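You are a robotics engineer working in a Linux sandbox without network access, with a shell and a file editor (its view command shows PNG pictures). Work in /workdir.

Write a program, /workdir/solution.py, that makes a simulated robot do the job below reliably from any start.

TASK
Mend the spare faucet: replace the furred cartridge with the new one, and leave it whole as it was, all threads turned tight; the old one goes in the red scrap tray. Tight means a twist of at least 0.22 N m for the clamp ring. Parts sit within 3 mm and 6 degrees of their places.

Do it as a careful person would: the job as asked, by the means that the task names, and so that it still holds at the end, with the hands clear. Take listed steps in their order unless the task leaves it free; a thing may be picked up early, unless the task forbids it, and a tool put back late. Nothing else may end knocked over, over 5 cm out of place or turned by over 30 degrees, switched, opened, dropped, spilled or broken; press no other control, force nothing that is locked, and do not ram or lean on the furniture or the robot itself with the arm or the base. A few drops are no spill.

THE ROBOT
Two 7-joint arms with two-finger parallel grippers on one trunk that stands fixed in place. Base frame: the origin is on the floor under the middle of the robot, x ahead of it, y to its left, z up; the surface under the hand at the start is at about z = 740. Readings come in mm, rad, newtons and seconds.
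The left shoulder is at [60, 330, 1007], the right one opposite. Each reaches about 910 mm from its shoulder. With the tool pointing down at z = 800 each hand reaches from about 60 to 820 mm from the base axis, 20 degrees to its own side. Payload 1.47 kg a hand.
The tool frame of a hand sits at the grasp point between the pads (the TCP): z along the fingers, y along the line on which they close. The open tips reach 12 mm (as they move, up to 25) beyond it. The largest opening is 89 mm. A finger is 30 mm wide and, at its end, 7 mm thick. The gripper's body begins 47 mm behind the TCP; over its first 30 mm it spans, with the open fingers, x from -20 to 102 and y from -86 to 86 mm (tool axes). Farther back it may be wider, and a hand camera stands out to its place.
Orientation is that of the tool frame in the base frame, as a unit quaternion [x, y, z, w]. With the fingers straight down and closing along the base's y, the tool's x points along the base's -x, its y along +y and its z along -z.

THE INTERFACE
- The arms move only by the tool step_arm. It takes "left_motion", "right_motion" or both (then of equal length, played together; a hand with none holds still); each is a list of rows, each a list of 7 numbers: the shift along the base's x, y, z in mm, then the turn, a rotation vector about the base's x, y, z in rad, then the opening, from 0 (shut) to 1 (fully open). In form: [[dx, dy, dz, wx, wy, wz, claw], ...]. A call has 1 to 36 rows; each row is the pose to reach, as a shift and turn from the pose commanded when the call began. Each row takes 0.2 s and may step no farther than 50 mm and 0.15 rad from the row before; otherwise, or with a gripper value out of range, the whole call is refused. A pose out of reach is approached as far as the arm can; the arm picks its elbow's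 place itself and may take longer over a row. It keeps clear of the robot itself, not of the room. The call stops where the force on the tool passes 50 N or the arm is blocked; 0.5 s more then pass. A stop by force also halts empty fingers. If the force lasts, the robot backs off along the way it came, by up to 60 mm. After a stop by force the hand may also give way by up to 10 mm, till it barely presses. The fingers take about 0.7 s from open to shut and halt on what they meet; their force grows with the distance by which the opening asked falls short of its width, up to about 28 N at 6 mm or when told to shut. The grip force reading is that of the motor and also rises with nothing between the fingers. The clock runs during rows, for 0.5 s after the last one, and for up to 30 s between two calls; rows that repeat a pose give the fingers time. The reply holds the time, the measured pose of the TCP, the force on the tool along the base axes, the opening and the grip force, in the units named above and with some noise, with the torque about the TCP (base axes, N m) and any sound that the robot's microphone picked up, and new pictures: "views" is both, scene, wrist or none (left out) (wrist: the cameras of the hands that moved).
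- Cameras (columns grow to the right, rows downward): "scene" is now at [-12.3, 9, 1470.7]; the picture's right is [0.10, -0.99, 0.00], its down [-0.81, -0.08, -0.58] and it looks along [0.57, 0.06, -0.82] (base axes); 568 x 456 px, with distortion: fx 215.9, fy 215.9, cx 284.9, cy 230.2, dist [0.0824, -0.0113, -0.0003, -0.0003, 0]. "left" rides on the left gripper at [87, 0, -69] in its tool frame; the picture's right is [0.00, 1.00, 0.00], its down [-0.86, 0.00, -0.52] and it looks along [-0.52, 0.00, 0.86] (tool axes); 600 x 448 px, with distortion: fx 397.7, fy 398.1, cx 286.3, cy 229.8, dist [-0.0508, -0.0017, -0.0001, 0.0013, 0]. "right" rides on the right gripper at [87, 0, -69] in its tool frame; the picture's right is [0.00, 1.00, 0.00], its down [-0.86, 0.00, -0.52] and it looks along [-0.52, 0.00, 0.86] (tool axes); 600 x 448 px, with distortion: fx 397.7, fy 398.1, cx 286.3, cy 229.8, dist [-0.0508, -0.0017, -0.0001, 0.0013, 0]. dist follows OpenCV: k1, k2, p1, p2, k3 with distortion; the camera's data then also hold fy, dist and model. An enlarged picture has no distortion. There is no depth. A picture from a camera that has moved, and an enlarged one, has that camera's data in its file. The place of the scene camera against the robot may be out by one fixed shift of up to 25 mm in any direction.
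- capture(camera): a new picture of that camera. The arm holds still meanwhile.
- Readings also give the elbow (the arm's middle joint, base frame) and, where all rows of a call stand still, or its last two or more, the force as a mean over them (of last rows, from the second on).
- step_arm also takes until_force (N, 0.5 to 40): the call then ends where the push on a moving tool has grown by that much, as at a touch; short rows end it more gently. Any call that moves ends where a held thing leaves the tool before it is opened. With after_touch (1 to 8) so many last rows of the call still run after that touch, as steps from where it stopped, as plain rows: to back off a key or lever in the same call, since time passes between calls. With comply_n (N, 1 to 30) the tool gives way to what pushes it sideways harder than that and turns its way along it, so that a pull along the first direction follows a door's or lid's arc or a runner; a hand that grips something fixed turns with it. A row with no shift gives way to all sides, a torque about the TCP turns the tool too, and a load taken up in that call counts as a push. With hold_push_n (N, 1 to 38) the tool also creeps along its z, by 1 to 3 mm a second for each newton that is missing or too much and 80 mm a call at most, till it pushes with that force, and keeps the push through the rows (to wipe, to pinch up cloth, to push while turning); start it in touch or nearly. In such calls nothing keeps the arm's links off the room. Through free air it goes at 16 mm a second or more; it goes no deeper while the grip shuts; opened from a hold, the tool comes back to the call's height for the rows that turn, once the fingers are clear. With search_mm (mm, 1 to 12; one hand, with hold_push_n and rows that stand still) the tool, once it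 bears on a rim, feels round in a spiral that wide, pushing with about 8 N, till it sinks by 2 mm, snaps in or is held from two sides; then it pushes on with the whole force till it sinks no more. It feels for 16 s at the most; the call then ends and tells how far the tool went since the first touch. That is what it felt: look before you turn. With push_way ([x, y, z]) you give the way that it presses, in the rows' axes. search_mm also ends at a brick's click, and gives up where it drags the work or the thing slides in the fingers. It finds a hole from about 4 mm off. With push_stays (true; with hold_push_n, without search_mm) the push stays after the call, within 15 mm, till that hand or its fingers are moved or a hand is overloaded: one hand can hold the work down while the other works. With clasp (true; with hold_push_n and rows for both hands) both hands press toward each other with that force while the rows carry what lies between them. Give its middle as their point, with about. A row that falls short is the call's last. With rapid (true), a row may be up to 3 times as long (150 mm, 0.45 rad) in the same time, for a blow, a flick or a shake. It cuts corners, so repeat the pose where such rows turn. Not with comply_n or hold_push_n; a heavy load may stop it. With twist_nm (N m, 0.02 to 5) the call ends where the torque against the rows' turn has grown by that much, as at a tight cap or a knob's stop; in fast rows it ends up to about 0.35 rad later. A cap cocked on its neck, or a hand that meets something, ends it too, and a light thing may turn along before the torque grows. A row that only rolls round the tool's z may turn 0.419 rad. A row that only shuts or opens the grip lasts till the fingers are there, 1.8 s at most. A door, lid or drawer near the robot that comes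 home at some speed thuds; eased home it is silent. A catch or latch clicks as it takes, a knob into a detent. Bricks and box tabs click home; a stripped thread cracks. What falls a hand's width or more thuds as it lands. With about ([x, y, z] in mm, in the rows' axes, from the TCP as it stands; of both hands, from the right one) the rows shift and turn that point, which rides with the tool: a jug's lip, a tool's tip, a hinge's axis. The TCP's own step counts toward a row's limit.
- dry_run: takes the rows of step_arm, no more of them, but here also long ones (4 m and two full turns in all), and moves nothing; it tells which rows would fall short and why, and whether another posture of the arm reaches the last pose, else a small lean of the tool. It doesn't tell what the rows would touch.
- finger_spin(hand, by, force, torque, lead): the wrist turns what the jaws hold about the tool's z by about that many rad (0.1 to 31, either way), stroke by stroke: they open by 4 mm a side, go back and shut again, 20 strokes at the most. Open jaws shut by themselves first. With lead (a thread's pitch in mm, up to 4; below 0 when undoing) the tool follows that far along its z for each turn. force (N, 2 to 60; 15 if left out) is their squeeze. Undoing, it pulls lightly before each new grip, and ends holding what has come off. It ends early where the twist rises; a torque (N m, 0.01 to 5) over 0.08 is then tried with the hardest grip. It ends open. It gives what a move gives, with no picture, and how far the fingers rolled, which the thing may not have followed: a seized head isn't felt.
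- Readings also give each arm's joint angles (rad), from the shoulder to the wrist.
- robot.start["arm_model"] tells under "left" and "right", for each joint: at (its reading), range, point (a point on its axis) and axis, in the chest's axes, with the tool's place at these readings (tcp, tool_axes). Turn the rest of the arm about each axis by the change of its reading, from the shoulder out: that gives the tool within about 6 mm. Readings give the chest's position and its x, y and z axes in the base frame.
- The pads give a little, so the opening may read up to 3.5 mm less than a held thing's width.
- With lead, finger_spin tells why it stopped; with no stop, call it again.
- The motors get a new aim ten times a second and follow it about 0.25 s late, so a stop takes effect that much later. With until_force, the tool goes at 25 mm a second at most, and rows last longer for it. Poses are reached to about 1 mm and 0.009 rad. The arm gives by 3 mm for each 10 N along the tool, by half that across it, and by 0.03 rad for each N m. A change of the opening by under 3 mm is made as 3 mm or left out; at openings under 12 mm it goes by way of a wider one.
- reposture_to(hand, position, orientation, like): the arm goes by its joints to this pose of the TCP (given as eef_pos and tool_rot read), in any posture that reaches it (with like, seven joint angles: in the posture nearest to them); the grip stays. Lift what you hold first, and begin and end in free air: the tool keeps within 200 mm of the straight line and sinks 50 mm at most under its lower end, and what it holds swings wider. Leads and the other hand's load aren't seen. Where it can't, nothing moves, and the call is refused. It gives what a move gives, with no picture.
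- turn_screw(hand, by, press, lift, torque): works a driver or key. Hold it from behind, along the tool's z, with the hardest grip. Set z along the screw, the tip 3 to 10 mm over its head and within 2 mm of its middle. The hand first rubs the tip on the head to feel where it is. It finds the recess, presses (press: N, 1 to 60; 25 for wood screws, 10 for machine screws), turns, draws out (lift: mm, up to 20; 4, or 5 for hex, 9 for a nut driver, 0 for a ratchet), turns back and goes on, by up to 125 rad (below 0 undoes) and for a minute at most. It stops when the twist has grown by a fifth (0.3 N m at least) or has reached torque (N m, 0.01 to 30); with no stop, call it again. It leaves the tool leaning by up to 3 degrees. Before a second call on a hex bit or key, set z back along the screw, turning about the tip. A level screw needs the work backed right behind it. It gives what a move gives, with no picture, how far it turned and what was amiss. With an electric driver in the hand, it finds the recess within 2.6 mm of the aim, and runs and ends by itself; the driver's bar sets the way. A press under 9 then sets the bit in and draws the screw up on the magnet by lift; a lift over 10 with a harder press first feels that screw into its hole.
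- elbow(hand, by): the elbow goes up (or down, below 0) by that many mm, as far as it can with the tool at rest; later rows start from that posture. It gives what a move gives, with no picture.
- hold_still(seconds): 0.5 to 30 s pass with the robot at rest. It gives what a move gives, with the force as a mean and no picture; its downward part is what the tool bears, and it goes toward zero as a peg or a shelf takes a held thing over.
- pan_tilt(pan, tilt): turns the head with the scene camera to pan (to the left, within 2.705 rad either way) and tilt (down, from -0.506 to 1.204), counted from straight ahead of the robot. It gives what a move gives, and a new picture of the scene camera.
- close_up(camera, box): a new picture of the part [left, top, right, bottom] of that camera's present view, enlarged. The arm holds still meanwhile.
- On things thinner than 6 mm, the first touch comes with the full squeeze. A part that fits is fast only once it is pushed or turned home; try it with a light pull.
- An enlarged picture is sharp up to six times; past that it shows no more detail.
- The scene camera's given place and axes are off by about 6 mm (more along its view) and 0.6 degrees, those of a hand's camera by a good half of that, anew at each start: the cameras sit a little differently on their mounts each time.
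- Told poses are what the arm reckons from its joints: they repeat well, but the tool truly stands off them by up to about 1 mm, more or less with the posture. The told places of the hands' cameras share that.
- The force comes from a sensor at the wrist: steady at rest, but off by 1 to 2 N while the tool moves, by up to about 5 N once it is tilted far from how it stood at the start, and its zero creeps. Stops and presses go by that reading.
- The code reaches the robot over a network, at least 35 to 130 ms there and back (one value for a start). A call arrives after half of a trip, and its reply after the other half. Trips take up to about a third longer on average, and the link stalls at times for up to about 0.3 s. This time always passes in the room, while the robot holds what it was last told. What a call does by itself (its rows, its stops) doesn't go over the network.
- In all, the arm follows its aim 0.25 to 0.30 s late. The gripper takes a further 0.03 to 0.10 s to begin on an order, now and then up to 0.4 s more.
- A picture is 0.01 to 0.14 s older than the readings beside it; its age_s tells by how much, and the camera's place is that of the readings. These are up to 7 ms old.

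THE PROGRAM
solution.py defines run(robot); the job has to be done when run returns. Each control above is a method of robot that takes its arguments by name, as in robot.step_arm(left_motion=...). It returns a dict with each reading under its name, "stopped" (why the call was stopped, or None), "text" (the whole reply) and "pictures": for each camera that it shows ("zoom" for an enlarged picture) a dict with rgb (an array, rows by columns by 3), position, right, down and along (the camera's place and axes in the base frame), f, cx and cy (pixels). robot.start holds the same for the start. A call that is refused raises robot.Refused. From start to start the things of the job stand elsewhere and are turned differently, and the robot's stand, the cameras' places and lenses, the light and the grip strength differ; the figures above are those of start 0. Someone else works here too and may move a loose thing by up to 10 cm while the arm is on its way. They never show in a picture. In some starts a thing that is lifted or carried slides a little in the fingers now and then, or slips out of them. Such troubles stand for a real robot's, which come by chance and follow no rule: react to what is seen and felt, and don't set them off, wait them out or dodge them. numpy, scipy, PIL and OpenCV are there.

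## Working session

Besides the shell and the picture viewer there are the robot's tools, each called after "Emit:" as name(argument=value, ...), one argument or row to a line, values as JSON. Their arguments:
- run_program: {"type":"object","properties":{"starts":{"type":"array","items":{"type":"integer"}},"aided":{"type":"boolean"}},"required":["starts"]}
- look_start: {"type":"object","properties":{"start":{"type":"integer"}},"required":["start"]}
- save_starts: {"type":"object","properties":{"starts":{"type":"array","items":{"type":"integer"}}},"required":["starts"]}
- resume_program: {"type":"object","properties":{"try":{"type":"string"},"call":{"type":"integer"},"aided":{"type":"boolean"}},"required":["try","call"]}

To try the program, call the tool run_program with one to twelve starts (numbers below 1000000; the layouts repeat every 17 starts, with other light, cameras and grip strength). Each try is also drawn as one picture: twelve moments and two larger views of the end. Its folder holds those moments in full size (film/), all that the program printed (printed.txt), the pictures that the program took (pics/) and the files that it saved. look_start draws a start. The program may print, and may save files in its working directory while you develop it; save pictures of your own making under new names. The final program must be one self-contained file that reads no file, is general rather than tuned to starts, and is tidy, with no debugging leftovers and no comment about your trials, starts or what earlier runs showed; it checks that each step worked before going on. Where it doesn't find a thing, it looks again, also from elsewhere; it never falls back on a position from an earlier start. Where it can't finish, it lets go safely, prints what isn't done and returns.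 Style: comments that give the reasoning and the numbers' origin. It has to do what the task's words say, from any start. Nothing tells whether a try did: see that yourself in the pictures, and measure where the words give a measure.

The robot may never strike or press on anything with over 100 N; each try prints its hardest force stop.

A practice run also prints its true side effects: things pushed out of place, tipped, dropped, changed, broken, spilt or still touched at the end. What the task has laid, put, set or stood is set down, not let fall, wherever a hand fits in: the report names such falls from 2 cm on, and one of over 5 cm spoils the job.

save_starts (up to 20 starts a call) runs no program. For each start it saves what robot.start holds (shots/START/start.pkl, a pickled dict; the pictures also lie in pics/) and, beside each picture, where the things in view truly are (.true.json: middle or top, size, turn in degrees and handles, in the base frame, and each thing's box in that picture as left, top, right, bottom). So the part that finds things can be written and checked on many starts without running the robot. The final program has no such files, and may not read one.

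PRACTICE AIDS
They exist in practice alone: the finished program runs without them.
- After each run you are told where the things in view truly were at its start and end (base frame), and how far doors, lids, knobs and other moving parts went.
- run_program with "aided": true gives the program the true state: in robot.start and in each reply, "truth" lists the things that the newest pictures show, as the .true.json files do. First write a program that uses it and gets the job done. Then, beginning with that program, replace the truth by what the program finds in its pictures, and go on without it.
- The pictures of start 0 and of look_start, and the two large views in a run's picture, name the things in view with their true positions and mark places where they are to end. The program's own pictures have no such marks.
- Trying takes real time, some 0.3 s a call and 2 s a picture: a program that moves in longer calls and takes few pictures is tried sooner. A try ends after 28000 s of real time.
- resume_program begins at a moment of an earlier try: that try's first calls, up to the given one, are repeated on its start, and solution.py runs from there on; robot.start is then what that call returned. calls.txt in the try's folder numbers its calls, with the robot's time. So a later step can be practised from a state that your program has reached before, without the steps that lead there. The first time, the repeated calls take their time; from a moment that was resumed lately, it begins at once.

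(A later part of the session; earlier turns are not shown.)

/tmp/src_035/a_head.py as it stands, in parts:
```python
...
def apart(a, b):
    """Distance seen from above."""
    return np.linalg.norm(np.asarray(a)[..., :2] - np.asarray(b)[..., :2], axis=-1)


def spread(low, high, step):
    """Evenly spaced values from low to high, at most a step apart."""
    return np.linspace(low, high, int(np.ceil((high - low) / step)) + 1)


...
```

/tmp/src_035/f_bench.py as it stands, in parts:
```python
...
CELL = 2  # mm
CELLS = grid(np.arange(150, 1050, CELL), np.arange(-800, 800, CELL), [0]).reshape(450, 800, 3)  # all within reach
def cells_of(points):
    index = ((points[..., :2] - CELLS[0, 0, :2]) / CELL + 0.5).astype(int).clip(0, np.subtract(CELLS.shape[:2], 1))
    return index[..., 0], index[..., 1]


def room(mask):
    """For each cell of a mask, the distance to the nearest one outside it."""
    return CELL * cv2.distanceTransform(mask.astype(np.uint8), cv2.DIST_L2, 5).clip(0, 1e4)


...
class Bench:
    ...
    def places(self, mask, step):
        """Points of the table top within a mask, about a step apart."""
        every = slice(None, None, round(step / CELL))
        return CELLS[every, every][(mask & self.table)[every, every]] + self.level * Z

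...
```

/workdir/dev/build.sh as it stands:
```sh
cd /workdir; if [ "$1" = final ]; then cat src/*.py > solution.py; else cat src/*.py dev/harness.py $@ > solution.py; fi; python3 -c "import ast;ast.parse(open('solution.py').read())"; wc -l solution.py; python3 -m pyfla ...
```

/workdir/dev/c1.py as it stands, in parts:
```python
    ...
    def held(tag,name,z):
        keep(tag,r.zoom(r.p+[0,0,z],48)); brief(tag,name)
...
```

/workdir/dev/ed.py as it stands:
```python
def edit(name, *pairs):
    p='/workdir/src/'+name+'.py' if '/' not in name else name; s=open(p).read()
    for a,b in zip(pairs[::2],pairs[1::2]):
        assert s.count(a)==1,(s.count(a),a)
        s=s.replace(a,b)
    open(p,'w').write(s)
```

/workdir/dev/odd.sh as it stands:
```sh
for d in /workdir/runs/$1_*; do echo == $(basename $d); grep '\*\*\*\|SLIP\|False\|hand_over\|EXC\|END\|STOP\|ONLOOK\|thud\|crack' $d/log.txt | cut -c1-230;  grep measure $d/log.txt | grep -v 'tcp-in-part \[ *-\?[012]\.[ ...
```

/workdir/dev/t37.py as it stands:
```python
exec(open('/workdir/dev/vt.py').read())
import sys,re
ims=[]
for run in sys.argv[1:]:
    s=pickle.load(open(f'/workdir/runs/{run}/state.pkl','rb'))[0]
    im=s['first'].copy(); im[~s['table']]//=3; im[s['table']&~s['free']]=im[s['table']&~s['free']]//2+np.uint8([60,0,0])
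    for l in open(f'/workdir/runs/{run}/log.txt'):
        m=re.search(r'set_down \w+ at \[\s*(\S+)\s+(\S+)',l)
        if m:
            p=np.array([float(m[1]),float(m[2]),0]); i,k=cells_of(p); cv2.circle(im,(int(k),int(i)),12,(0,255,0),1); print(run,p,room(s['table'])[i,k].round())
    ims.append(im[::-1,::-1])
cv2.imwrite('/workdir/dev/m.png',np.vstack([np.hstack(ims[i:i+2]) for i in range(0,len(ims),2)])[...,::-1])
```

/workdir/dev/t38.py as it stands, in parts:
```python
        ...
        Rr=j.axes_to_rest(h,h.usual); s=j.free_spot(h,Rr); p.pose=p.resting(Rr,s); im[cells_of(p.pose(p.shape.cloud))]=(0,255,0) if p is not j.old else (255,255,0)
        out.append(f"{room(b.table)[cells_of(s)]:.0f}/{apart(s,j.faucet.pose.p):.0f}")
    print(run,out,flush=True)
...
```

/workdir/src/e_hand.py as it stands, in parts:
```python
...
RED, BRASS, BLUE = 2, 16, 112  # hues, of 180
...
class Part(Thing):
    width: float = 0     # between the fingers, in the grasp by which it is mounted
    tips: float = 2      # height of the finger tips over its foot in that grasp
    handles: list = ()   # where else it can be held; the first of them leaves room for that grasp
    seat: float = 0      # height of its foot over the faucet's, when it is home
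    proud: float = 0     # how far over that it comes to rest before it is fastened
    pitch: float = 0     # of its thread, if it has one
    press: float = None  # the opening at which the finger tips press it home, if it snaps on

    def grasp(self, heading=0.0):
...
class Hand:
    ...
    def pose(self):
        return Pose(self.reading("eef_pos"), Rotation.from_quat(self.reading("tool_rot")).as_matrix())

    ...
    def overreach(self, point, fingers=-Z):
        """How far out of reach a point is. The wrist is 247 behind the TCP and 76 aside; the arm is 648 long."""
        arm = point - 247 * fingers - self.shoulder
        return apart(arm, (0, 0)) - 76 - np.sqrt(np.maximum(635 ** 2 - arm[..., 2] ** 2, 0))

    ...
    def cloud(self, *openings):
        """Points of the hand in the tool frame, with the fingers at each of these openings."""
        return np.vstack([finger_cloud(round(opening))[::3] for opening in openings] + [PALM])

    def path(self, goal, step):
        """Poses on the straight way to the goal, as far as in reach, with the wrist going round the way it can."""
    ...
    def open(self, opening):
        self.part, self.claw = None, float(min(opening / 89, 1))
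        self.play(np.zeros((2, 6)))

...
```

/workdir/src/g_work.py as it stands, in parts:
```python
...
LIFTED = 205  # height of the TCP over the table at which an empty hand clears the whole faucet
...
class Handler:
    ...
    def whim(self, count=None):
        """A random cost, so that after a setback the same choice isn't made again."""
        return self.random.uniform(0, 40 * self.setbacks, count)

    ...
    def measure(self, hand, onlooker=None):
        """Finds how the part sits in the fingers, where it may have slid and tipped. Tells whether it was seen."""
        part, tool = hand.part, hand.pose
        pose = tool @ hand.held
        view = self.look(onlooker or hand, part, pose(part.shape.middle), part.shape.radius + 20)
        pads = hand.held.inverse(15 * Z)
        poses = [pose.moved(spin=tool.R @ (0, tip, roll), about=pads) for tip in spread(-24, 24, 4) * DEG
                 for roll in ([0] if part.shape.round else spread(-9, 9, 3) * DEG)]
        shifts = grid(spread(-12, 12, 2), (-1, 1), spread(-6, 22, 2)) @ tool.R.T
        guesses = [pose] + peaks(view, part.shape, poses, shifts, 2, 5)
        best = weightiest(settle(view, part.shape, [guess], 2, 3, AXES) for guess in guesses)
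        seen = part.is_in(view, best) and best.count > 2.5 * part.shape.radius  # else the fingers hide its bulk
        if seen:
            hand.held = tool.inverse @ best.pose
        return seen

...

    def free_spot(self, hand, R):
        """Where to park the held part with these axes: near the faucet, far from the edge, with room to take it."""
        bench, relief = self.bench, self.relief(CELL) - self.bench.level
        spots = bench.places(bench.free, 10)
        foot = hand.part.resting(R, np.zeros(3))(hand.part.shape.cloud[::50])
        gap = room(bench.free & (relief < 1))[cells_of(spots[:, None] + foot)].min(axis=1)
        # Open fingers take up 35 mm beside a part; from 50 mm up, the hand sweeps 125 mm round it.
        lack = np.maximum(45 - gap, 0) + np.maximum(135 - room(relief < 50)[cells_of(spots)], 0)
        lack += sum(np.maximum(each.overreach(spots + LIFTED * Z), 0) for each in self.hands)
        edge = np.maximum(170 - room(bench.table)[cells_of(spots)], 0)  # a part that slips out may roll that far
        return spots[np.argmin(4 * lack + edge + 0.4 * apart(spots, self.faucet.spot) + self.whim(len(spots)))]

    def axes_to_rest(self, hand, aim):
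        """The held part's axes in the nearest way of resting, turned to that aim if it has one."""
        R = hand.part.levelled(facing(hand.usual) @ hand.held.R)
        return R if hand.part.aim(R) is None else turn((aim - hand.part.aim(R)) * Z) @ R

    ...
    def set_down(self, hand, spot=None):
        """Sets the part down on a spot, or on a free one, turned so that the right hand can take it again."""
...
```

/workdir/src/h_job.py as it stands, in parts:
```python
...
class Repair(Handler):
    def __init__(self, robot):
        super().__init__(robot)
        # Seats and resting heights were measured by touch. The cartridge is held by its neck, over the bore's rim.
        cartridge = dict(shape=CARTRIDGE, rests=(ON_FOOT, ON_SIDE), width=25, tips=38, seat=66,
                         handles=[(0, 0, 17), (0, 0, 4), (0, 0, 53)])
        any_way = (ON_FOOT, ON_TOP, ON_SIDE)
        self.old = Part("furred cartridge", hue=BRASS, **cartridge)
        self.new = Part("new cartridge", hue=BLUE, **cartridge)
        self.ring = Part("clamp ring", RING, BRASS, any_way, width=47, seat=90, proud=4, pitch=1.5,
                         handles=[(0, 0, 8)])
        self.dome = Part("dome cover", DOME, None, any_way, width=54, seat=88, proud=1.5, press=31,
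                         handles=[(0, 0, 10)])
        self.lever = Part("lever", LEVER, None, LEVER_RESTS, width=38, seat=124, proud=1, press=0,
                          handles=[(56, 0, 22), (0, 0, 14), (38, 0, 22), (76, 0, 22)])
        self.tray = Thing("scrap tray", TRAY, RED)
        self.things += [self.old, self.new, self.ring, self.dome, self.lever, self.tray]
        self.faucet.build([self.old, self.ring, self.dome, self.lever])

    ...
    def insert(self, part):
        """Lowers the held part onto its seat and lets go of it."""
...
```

```bash
cd /workdir; awk -F'[][]' '$2>150 && $2<230' runs/038_start108/log.txt | cut -c1-190; echo; awk -F'[][]' '$2>120 && $2<430' runs/038_start109/log.txt | cut -c1-190; python3 dev/t37.py 038_start105 038_start108 038_start109 038_start110
```

```text
[151] confirm faucet True [639.6 -76.9 740. ] err [-0.   0.2 -0. ] tilt 0.0/0 yaw -0.4 q [ 0.6  0.6 -0.3] 0.62/773 cpu 0.5
[153] confirm dome cover True [639.8 -77.  828.7] err [-0.2  0.   0.2] tilt 0.0/0 q [ 0.6  0.6 -0.3] 0.82/178 cpu 0.2
[161] grip right dome cover at [639.5 -76.9 853.6] hd -90 lean 0 w 54.1 spare 22 cpu 0.2
[163]     step_arm ['heard: pop']
[163] lift dome cover [639.9 -77.3 872.7] cpu 0.0
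[173] measure dome cover  True tcp-in-part [ 0.2 -0.1 24.6] lean 0.5 err [0.8 0.7 0.9] tilt 0.4/0 0.65/237 cpu 0.4
[179] *** Setback: the dome cover didn't touch down where it should
[188] measure dome cover  True tcp-in-part [ 0.1  0.  24.4] lean 0.5 err [0.  0.  0.9] tilt 0.5/0 0.59/237 cpu 0.4
[195] set_down right at [629.8  70.1 795.4] cpu 0.5
[212] confirm dome cover True [630.4  69.9 740.3] err [ 0.4 -0.1  0.8] tilt 0.0/0 q [ 0.7  1.  -0.2] 0.83/244 cpu 0.2
[222] grip right dome cover at [630.8  70.  764.5] hd -90 lean 0 w 54.1 spare 22 cpu 0.1
[224] lift dome cover [630.2  70.2 784.5] cpu 0.0
[228] measure dome cover  True tcp-in-part [-0.6 -0.2 24. ] lean 0.7 err [ 0.  -0.9 -0.5] tilt 0.8/1 0.62/238 cpu 0.4

[128] grip right lever at [482.5  -2.7 892.1] hd -96 lean 0 w 37.6 spare 22 cpu 0.1
[130]     step_arm ['heard: pop']
[130] lift lever [481.8  -3.1 910.8] cpu 0.0
[136] SLIP lever from [380.7 184.1 931.6] to [381.3 183.8 888.7] planned [   0.1   -0.4 -144. ] call began 3.9 s after lift, lasted 2.2 stopped in row 9 (right hand): the held thing left the
[136] *** Setback: the lever slipped out of the fingers
[160] confirm faucet True [481.7  -3.5 740.9] err [-0.9  0.7  0.9] tilt 0.0/0 yaw -0.9 q [0.4 0.2 0.3] 0.66/773 cpu 0.5
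[162] search lever at [380.5 150.1] 1 True err [-1.1  1.1  0.7] tilt 0.0/0 yaw 0.2 0.74/342 cpu 13.2
[179] confirm lever True [419.2 258.7 741.2] err [-0.4  1.1  1.2] tilt 0.0/0 yaw 1.0 q [0.8 0.9 0.3] 0.82/454 cpu 1.5
[188] grip right lever at [440.  206.8 777.2] hd -68 lean 0 w 18.1 spare 11.0 cpu 0.1
[190] lift lever [439.9 206.2 797.1] cpu 0.0
[196] measure lever  True tcp-in-part [55.6  1.1 36. ] lean 0.2 err [-1.3  1.8  0.7] tilt 0.5/0 yaw -0.0 0.75/310 cpu 1.4
[204] set_down right at [351.3  97.2 806.9] cpu 1.5
[210] confirm faucet True [482.   -3.5 741. ] err [-0.6  0.7  1. ] tilt 0.0/0 yaw -0.9 q [0.4 0.2 0.3] 0.66/774 cpu 0.5
[212] confirm dome cover True [481.8  -3.1 829.6] err [-0.2  0.8  1.1] tilt 0.0/0 q [0.4 0.3 0.3] 0.84/178 cpu 0.2
[221] grip right dome cover at [482.4  -3.5 854. ] hd -90 lean 0 w 54.0 spare 22 cpu 0.2
[222]     step_arm ['heard: pop']
[222] lift dome cover [482.5  -3.5 874.5] cpu 0.0
[233] measure dome cover  True tcp-in-part [ 0.2  0.9 24.9] lean 0.3 err [-0.2  0.9  1.7] tilt 0.3/0 0.63/223 cpu 0.4
[240] set_down right at [581.2 120.4 796.6] cpu 0.5
[247] confirm faucet True [481.1  -3.  740.7] err [-1.1  1.1  0.7] tilt 0.0/0 yaw -0.2 q [0.3 0.2 0.3] 0.71/837 cpu 0.4
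[248] confirm clamp ring True [481.6  -3.2 831.8] err [-0.4  0.8  1.8] tilt 0.0/0 q [0.3 0.3 0.3] 0.65/151 cpu 0.2
[255] grip right clamp ring at [482.5  -2.9 857.5] hd -90 lean 0 w 47.2 spare 22 cpu 0.2
[306] unscrew [482.1  -2.9 870.2] cpu 0.1
[308] lift clamp ring [481.8  -2.6 890.4] cpu 0.0
[318] measure clamp ring  True tcp-in-part [-1.8  2.  26.9] lean 0.7 err [-1.1  0.9  0.8] tilt 0.6/0 0.61/242 cpu 0.3
[330] set_down right at [511.8 147.6 798.7] cpu 0.5
[337] confirm faucet True [482.2  -4.  740.7] err [-0.   0.1  0.7] tilt 0.0/0 yaw -0.3 q [0.3 0.2 0.3] 0.68/920 cpu 0.5
[339] confirm furred cartridge True [482.3  -3.2 807.4] err [-0.7  0.8  1.4] tilt 0.0/0 q [0.3 0.2 0.3] 0.72/247 cpu 0.2
[344] grip right furred cartridge at [483.   -3.  869.8] hd -90 lean 0 w 24.8 spare 22 cpu 0.3
[346] lift furred cartridge [482.1  -3.1 890.1] cpu 0.0
[356] *** Setback: something is in the way under the furred cartridge
[363] measure furred cartridge  False tcp-in-part [-0.3  0.7 62.4] lean 0.2 err [-0.  -0.3 21.8] tilt 0.2/1 0.36/105!c0.76 cpu 0.3
[368] set_down right at [ 340.9 -179.3  854.1] cpu 0.4
[383] confirm furred cartridge True [ 340.1 -179.5  740.7] err [-0.9  0.5  0.7] tilt 0.0/0 q [ 0.3 -0.4  0.2] 0.72/294 0.74/290 cpu 0.4
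[390] grip right furred cartridge at [ 340.1 -178.9  803. ] hd -120 lean 0 w 24.8 spare 22 cpu 0.3
[392] lift furred cartridge [ 339.6 -179.1  823.1] cpu 0.0
[399] measure furred cartridge  True tcp-in-part [ 0.8  0.4 61.6] lean 0.5 err [-1.3  0.9  1.3] tilt 0.9/0 0.65/212 cpu 0.3
[407] set_down right at [430.2 178.7 833.5] cpu 0.4
[418] confirm scrap tray True [540.8 300.  738.9] err [ 0.8  0.  -1.1] yaw 0.5 q [ 0.5  0.1 -0.4] 0.96/326 0.96/326 cpu 0.4
[423] confirm furred cartridge True [430.6 179.5 739.7] err [ 0.6  0.4 -0.3] tilt 0.0/0 q [ 0.6 -0.1 -0.2] 0.73/297 cpu 0.2
[424] confirm furred cartridge True [430.4 179.5 739.5] err [ 0.4  0.5 -0.5] tilt 0.0/0 q [ 0.6 -0.1 -0.2] 0.72/296 cpu 0.2
[429] grip left furred cartridge at [430.9 179.1 802.3] hd 90 lean 0 w 24.8 spare 22 cpu 0.3
038_start105 [471.5 152.4   0. ] 94.0
038_start105 [561.5 130.2   0. ] 184.0
038_start105 [ 431.3 -180.5    0. ] 56.0
038_start108 [559.8 113.3   0. ] 128.0
038_start108 [629.8  70.1   0. ] 198.0
038_start108 [490.1   0.3   0. ] 58.0
038_start108 [500.3 188.1   0. ] 70.0
038_start108 [ 489.6 -149.7    0. ] 56.0
038_start108 [681.1 249.    0. ] 252.0
038_start109 [351.3  97.2   0. ] 76.0
038_start109 [581.2 120.4   0. ] 306.0
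038_start109 [511.8 147.6   0. ] 236.0
038_start109 [ 340.9 -179.3    0. ] 62.0
038_start109 [430.2 178.7   0. ] 155.0
038_start109 [540.5 299.9   0. ] 266.0
038_start110 [419.5 201.8   0. ] 88.0
038_start110 [509.8 179.7   0. ] 178.0
038_start110 [ 409.7 -141.4    0. ] 76.0
```

View /workdir/dev/m.png

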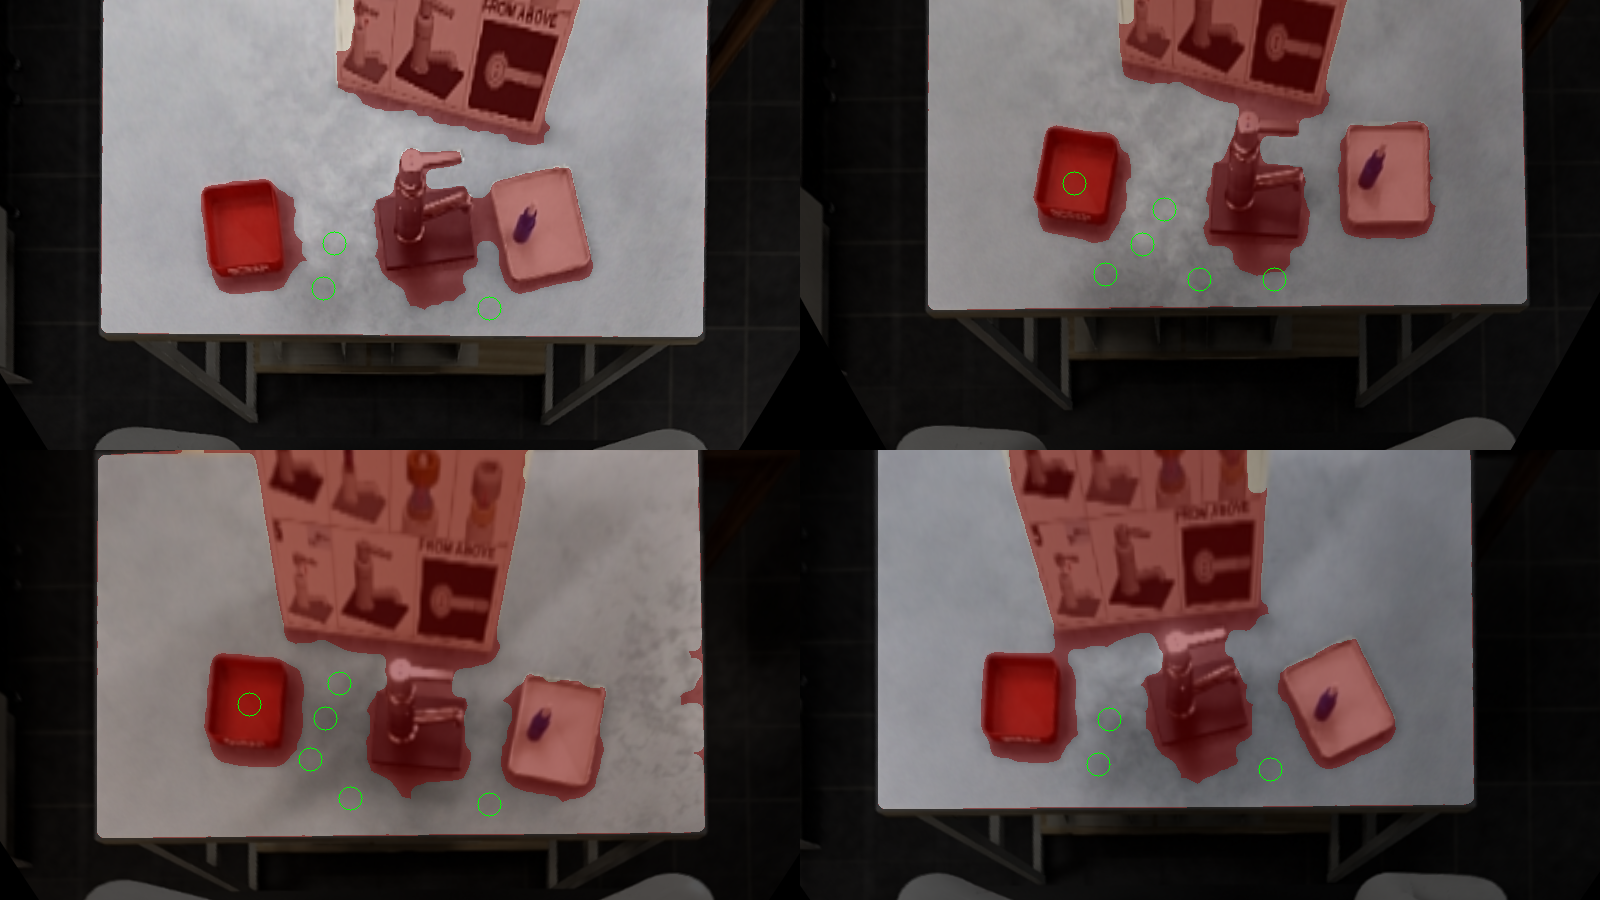

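```bash
cd /workdir; python3 - <<'E'
import sys; sys.path.insert(0,'dev')
from ed import edit
s=open('src/g_work.py').read()
a=s.index('    def free_spot(self'); b=s.index('    def axes_to_rest')
s=s[:a]+'''    def free_spot(self, hand, R):
        """Where to park the held part with these axes: near the faucet, far from the edge, with room to take it."""
        bench, part, relief = self.bench, hand.part, self.relief(CELL) - self.bench.level
        spots, resting = bench.places(bench.free, 10), part.resting(R, np.zeros(3))
        under, middles = cells_of(spots[:, None] + resting(part.shape.cloud[::50])), cells_of(spots)
        # Open fingers take up 35 mm beside a part, of which the free top leaves out 10. From 25 mm over the
        # TCP on, the hand sweeps 125 mm round it. Each need has 10 mm added, as a slight lack costs little.
        lacks = [45 - room(relief < 1)[under].min(axis=1), 35 - room(bench.free)[under].min(axis=1),
                 135 - room(relief < (resting @ hand.held.inverse).p[2] + 25)[middles]]
        lacks += [each.overreach(spots + LIFTED * Z) + 20 for each in self.hands if each.side in (hand.side, part.taker)]
        edge = np.maximum(170 - room(bench.table)[middles], 0)  # a part that slips out may roll that far
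        costs = 0.6 * (np.maximum(lacks, 0) ** 2).sum(axis=0) + edge + 0.4 * apart(spots, self.faucet.spot)
        return spots[np.argmin(costs + self.whim(len(spots)))]

'''+s[b:]
open('src/g_work.py','w').write(s)
edit('e_hand','''    width: float = 0     # between''','''    taker: str = "right"  # the hand that brings it to where it is to end
    width: float = 0     # between''')
edit('h_job','''hue=BRASS, **cartridge)''','''hue=BRASS, taker="left", **cartridge)''')
edit('g_work','(-1, 1), spread(-6, 22, 2))','(-1, 1), spread(-6, 34, 2))')
edit('dev/t38.py','''        out.append(f"{room(b.table)[cells_of(s)]:.0f}/{apart(s,j.faucet.pose.p):.0f}")''','''        gap=room(j.relief(CELL,without=p)<741)[cells_of(p.pose(p.shape.cloud))].min()
        out.append(f"edge {room(b.table)[cells_of(s)]:.0f} far {apart(s,j.faucet.pose.p):.0f} gap {gap:.0f}")''')
E
python3 dev/t38.py
```

```text
025_start0 ['edge 342 far 222 gap 52', 'edge 192 far 162 gap 58', 'edge 260 far 326 gap 44', 'edge 282 far 154 gap 44']
037_start1 ['edge 364 far 251 gap 66', 'edge 158 far 158 gap 70', 'edge 286 far 365 gap 46', 'edge 84 far 202 gap 82']
031_start2 ['edge 112 far 174 gap 41', 'edge 302 far 233 gap 61', 'edge 62 far 206 gap 48', 'edge 52 far 162 gap 44']
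031_start3 ['edge 108 far 167 gap 40', 'edge 202 far 413 gap 128', 'edge 172 far 425 gap 62', 'edge 68 far 215 gap 74']
023_start4 ['edge 142 far 168 gap 40', 'edge 252 far 361 gap 109', 'edge 102 far 169 gap 50', 'edge 82 far 159 gap 50']
037_start5 ['edge 342 far 238 gap 45', 'edge 248 far 158 gap 58', 'edge 148 far 169 gap 48', 'edge 100 far 203 gap 46']
018_start6 ['edge 140 far 176 gap 45', 'edge 88 far 232 gap 60', 'edge 70 far 164 gap 47', 'edge 60 far 224 gap 46']
023_start7 ['edge 136 far 170 gap 40', 'edge 246 far 159 gap 50', 'edge 288 far 358 gap 109', 'edge 76 far 212 gap 50']
037_start8 ['edge 282 far 349 gap 79', 'edge 138 far 163 gap 70', 'edge 172 far 431 gap 40', 'edge 118 far 202 gap 43']
035_start9 ['edge 108 far 165 gap 41', 'edge 108 far 224 gap 53', 'edge 68 far 194 gap 35', 'edge 48 far 181 gap 58']
037_start10 ['edge 350 far 164 gap 43', 'edge 200 far 164 gap 56', 'edge 310 far 274 gap 92', 'edge 130 far 157 gap 45']
024_start11 ['edge 94 far 179 gap 48', 'edge 160 far 447 gap 181', 'edge 150 far 452 gap 98', 'edge 52 far 218 gap 76']
023_start12 ['edge 116 far 167 gap 40', 'edge 206 far 161 gap 42', 'edge 86 far 173 gap 48', 'edge 66 far 167 gap 52']
035_start13 ['edge 164 far 175 gap 46', 'edge 92 far 167 gap 60', 'edge 194 far 389 gap 176', 'edge 104 far 155 gap 50']
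024_start14 ['edge 98 far 172 gap 54', 'edge 116 far 232 gap 59', 'edge 88 far 177 gap 50', 'edge 178 far 148 gap 40']
017_start15 ['edge 288 far 378 gap 86', 'edge 134 far 163 gap 53', 'edge 254 far 164 gap 66', 'edge 122 far 207 gap 45']
023_start16 ['edge 336 far 167 gap 46', 'edge 186 far 163 gap 56', 'edge 338 far 264 gap 95', 'edge 158 far 202 gap 54']
```

View /workdir/dev/m.png

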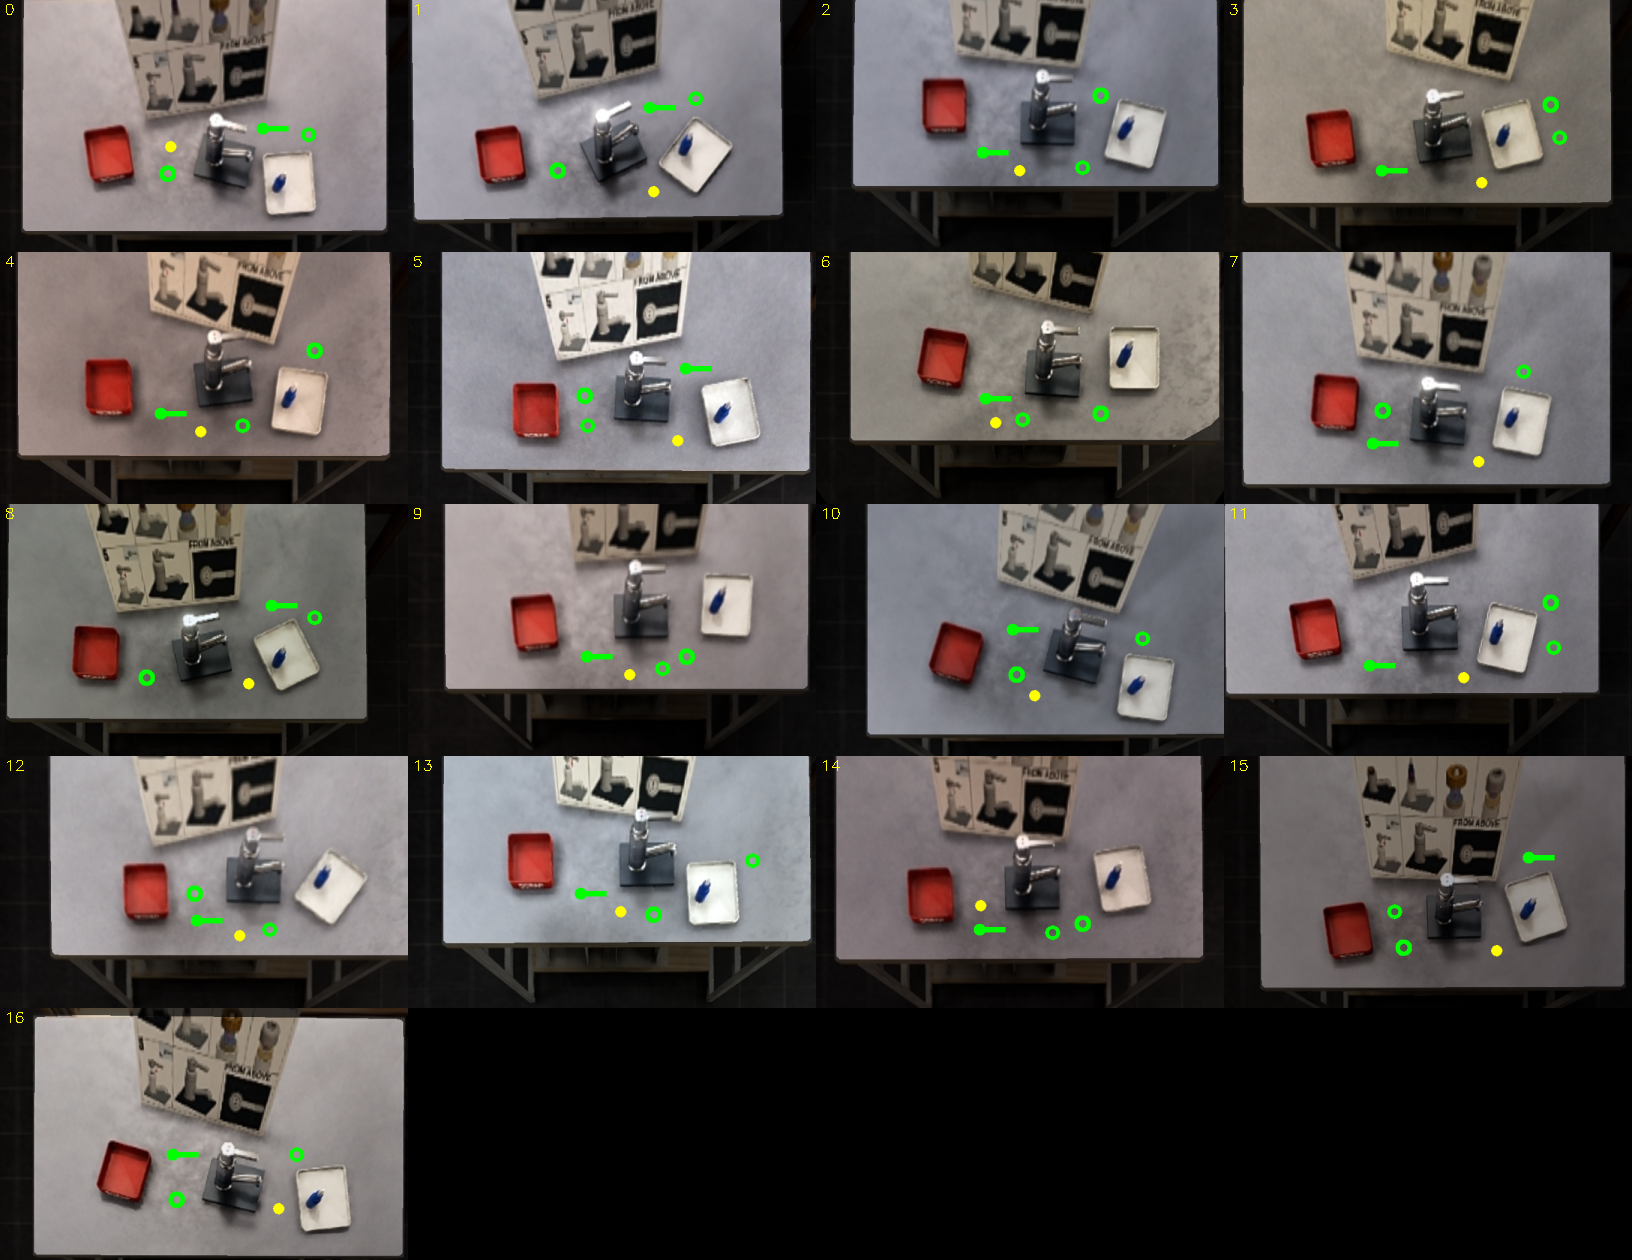

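```bash
cd /workdir; python3 - <<'E'
import sys; sys.path.insert(0,'dev')
from ed import edit
edit('g_work','''        edge = np.maximum(170 - room(bench.table)[middles], 0)  # a part that slips out may roll that far
        costs = 0.6 * (np.maximum(lacks, 0) ** 2).sum(axis=0) + edge + 0.4 * apart(spots, self.faucet.spot)
''','''        lacks += [(180 - room(bench.table)[middles]) / 5]  # a part that slips out may roll that far, but seldom does
        costs = 0.6 * (np.maximum(lacks, 0) ** 2).sum(axis=0) + 0.4 * apart(spots, self.faucet.spot)
''')
E
python3 dev/t38.py
```

```text
025_start0 ['edge 342 far 222 gap 52', 'edge 192 far 162 gap 58', 'edge 260 far 326 gap 44', 'edge 282 far 154 gap 44']
037_start1 ['edge 364 far 251 gap 66', 'edge 158 far 158 gap 70', 'edge 286 far 365 gap 46', 'edge 104 far 183 gap 60']
031_start2 ['edge 112 far 174 gap 41', 'edge 302 far 233 gap 61', 'edge 132 far 476 gap 149', 'edge 172 far 142 gap 32']
031_start3 ['edge 182 far 435 gap 120', 'edge 158 far 163 gap 70', 'edge 182 far 417 gap 51', 'edge 88 far 152 gap 45']
023_start4 ['edge 142 far 168 gap 40', 'edge 252 far 361 gap 109', 'edge 162 far 437 gap 48', 'edge 112 far 181 gap 50']
037_start5 ['edge 342 far 238 gap 45', 'edge 248 far 158 gap 58', 'edge 158 far 165 gap 38', 'edge 100 far 203 gap 46']
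018_start6 ['edge 140 far 176 gap 45', 'edge 136 far 453 gap 147', 'edge 136 far 440 gap 50', 'edge 80 far 155 gap 44']
023_start7 ['edge 288 far 358 gap 80', 'edge 166 far 160 gap 58', 'edge 256 far 161 gap 38', 'edge 96 far 242 gap 45']
037_start8 ['edge 282 far 349 gap 79', 'edge 138 far 163 gap 70', 'edge 172 far 431 gap 40', 'edge 118 far 202 gap 43']
035_start9 ['edge 118 far 165 gap 34', 'edge 108 far 224 gap 53', 'edge 138 far 457 gap 161', 'edge 78 far 180 gap 48']
037_start10 ['edge 350 far 164 gap 43', 'edge 200 far 164 gap 56', 'edge 310 far 274 gap 92', 'edge 130 far 157 gap 45']
024_start11 ['edge 140 far 467 gap 179', 'edge 140 far 462 gap 107', 'edge 104 far 165 gap 52', 'edge 64 far 159 gap 36']
023_start12 ['edge 126 far 167 gap 34', 'edge 226 far 169 gap 52', 'edge 346 far 214 gap 45', 'edge 76 far 158 gap 52']
035_start13 ['edge 164 far 175 gap 46', 'edge 192 far 389 gap 179', 'edge 180 far 403 gap 48', 'edge 102 far 157 gap 58']
024_start14 ['edge 106 far 237 gap 50', 'edge 138 far 159 gap 49', 'edge 132 far 481 gap 161', 'edge 98 far 163 gap 38']
017_start15 ['edge 288 far 378 gap 86', 'edge 254 far 154 gap 68', 'edge 134 far 163 gap 56', 'edge 132 far 211 gap 48']
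023_start16 ['edge 336 far 167 gap 46', 'edge 186 far 163 gap 56', 'edge 338 far 264 gap 95', 'edge 158 far 202 gap 54']
```

View /workdir/dev/m.png

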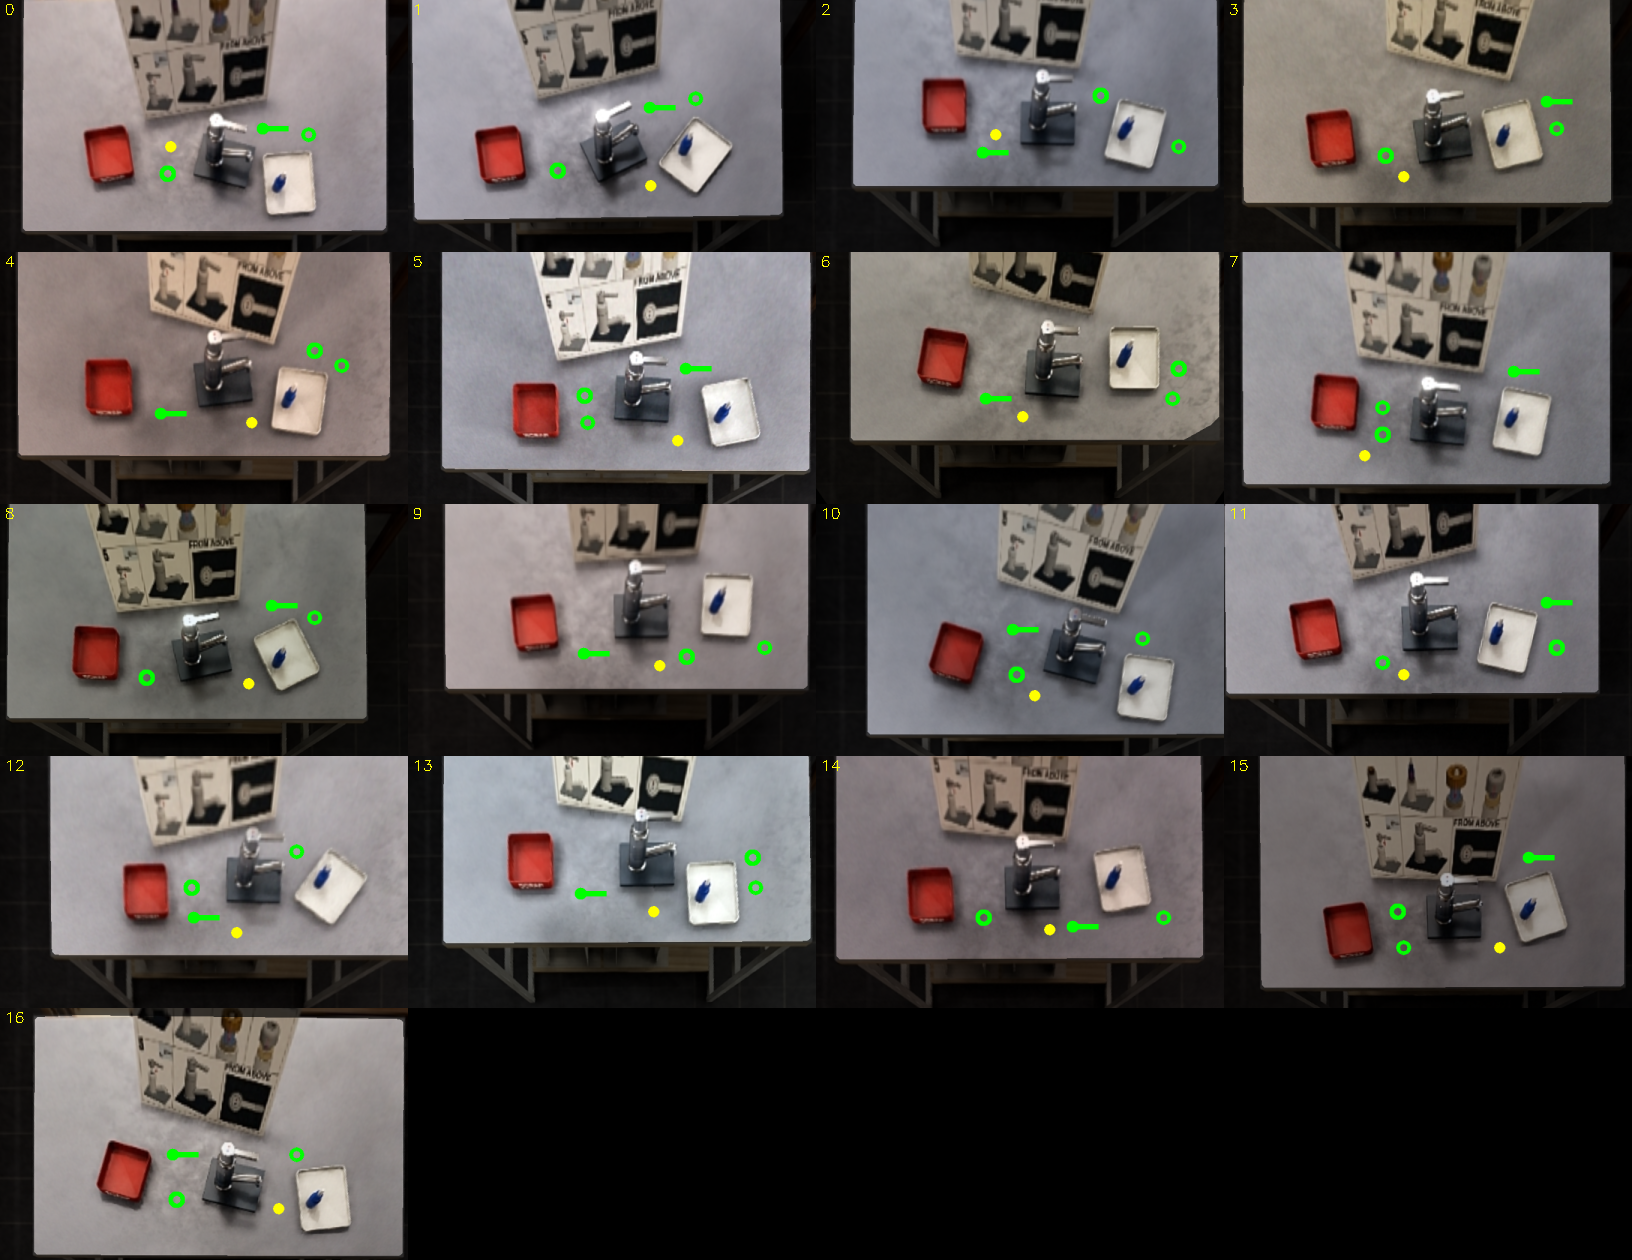

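```bash
cd /workdir; python3 - <<'E'
import sys; sys.path.insert(0,'dev')
from ed import edit
edit('g_work','''            if hand.part:
                self.set_down(hand)
''','''            if hand.part:
                self.bench.free &= apart(CELLS, hand.pose.p) > 40  # something unknown may have been put there
                self.set_down(hand)
''')
E
sed -i "s/grep '\\\\\*\\\\\*\\\\\*\\\\|SLIP\\\\|False\\\\|hand_over\\\\|EXC\\\\|END\\\\|STOP/grep '\\\\*\\\\*\\\\*\\\\|SLIP\\\\|False\\\\|hand_over\\\\|EXC\\\\|STOP/" dev/odd.sh; sed -i "s/grep measure/grep 'measure '/; s/2\[2-8\]\\\\|6\[2-5\]/2[1-8]\\\\|6[1-5]/" dev/odd.sh; cat dev/odd.sh; bash dev/build.sh
```

```text
for d in /workdir/runs/$1_*; do echo == $(basename $d); grep '\*\*\*\|SLIP\|False\|hand_over\|EXC\|STOP\|ONLOOK\|thud\|crack' $d/log.txt | cut -c1-230;  grep 'measure ' $d/log.txt | grep -v 'tcp-in-part \[ *-\?[012]\.[0-9]* *-\?[012]\.[0-9]* *\(2[1-8]\|6[1-5]\)' | cut -c1-200; done
1652 solution.py
```

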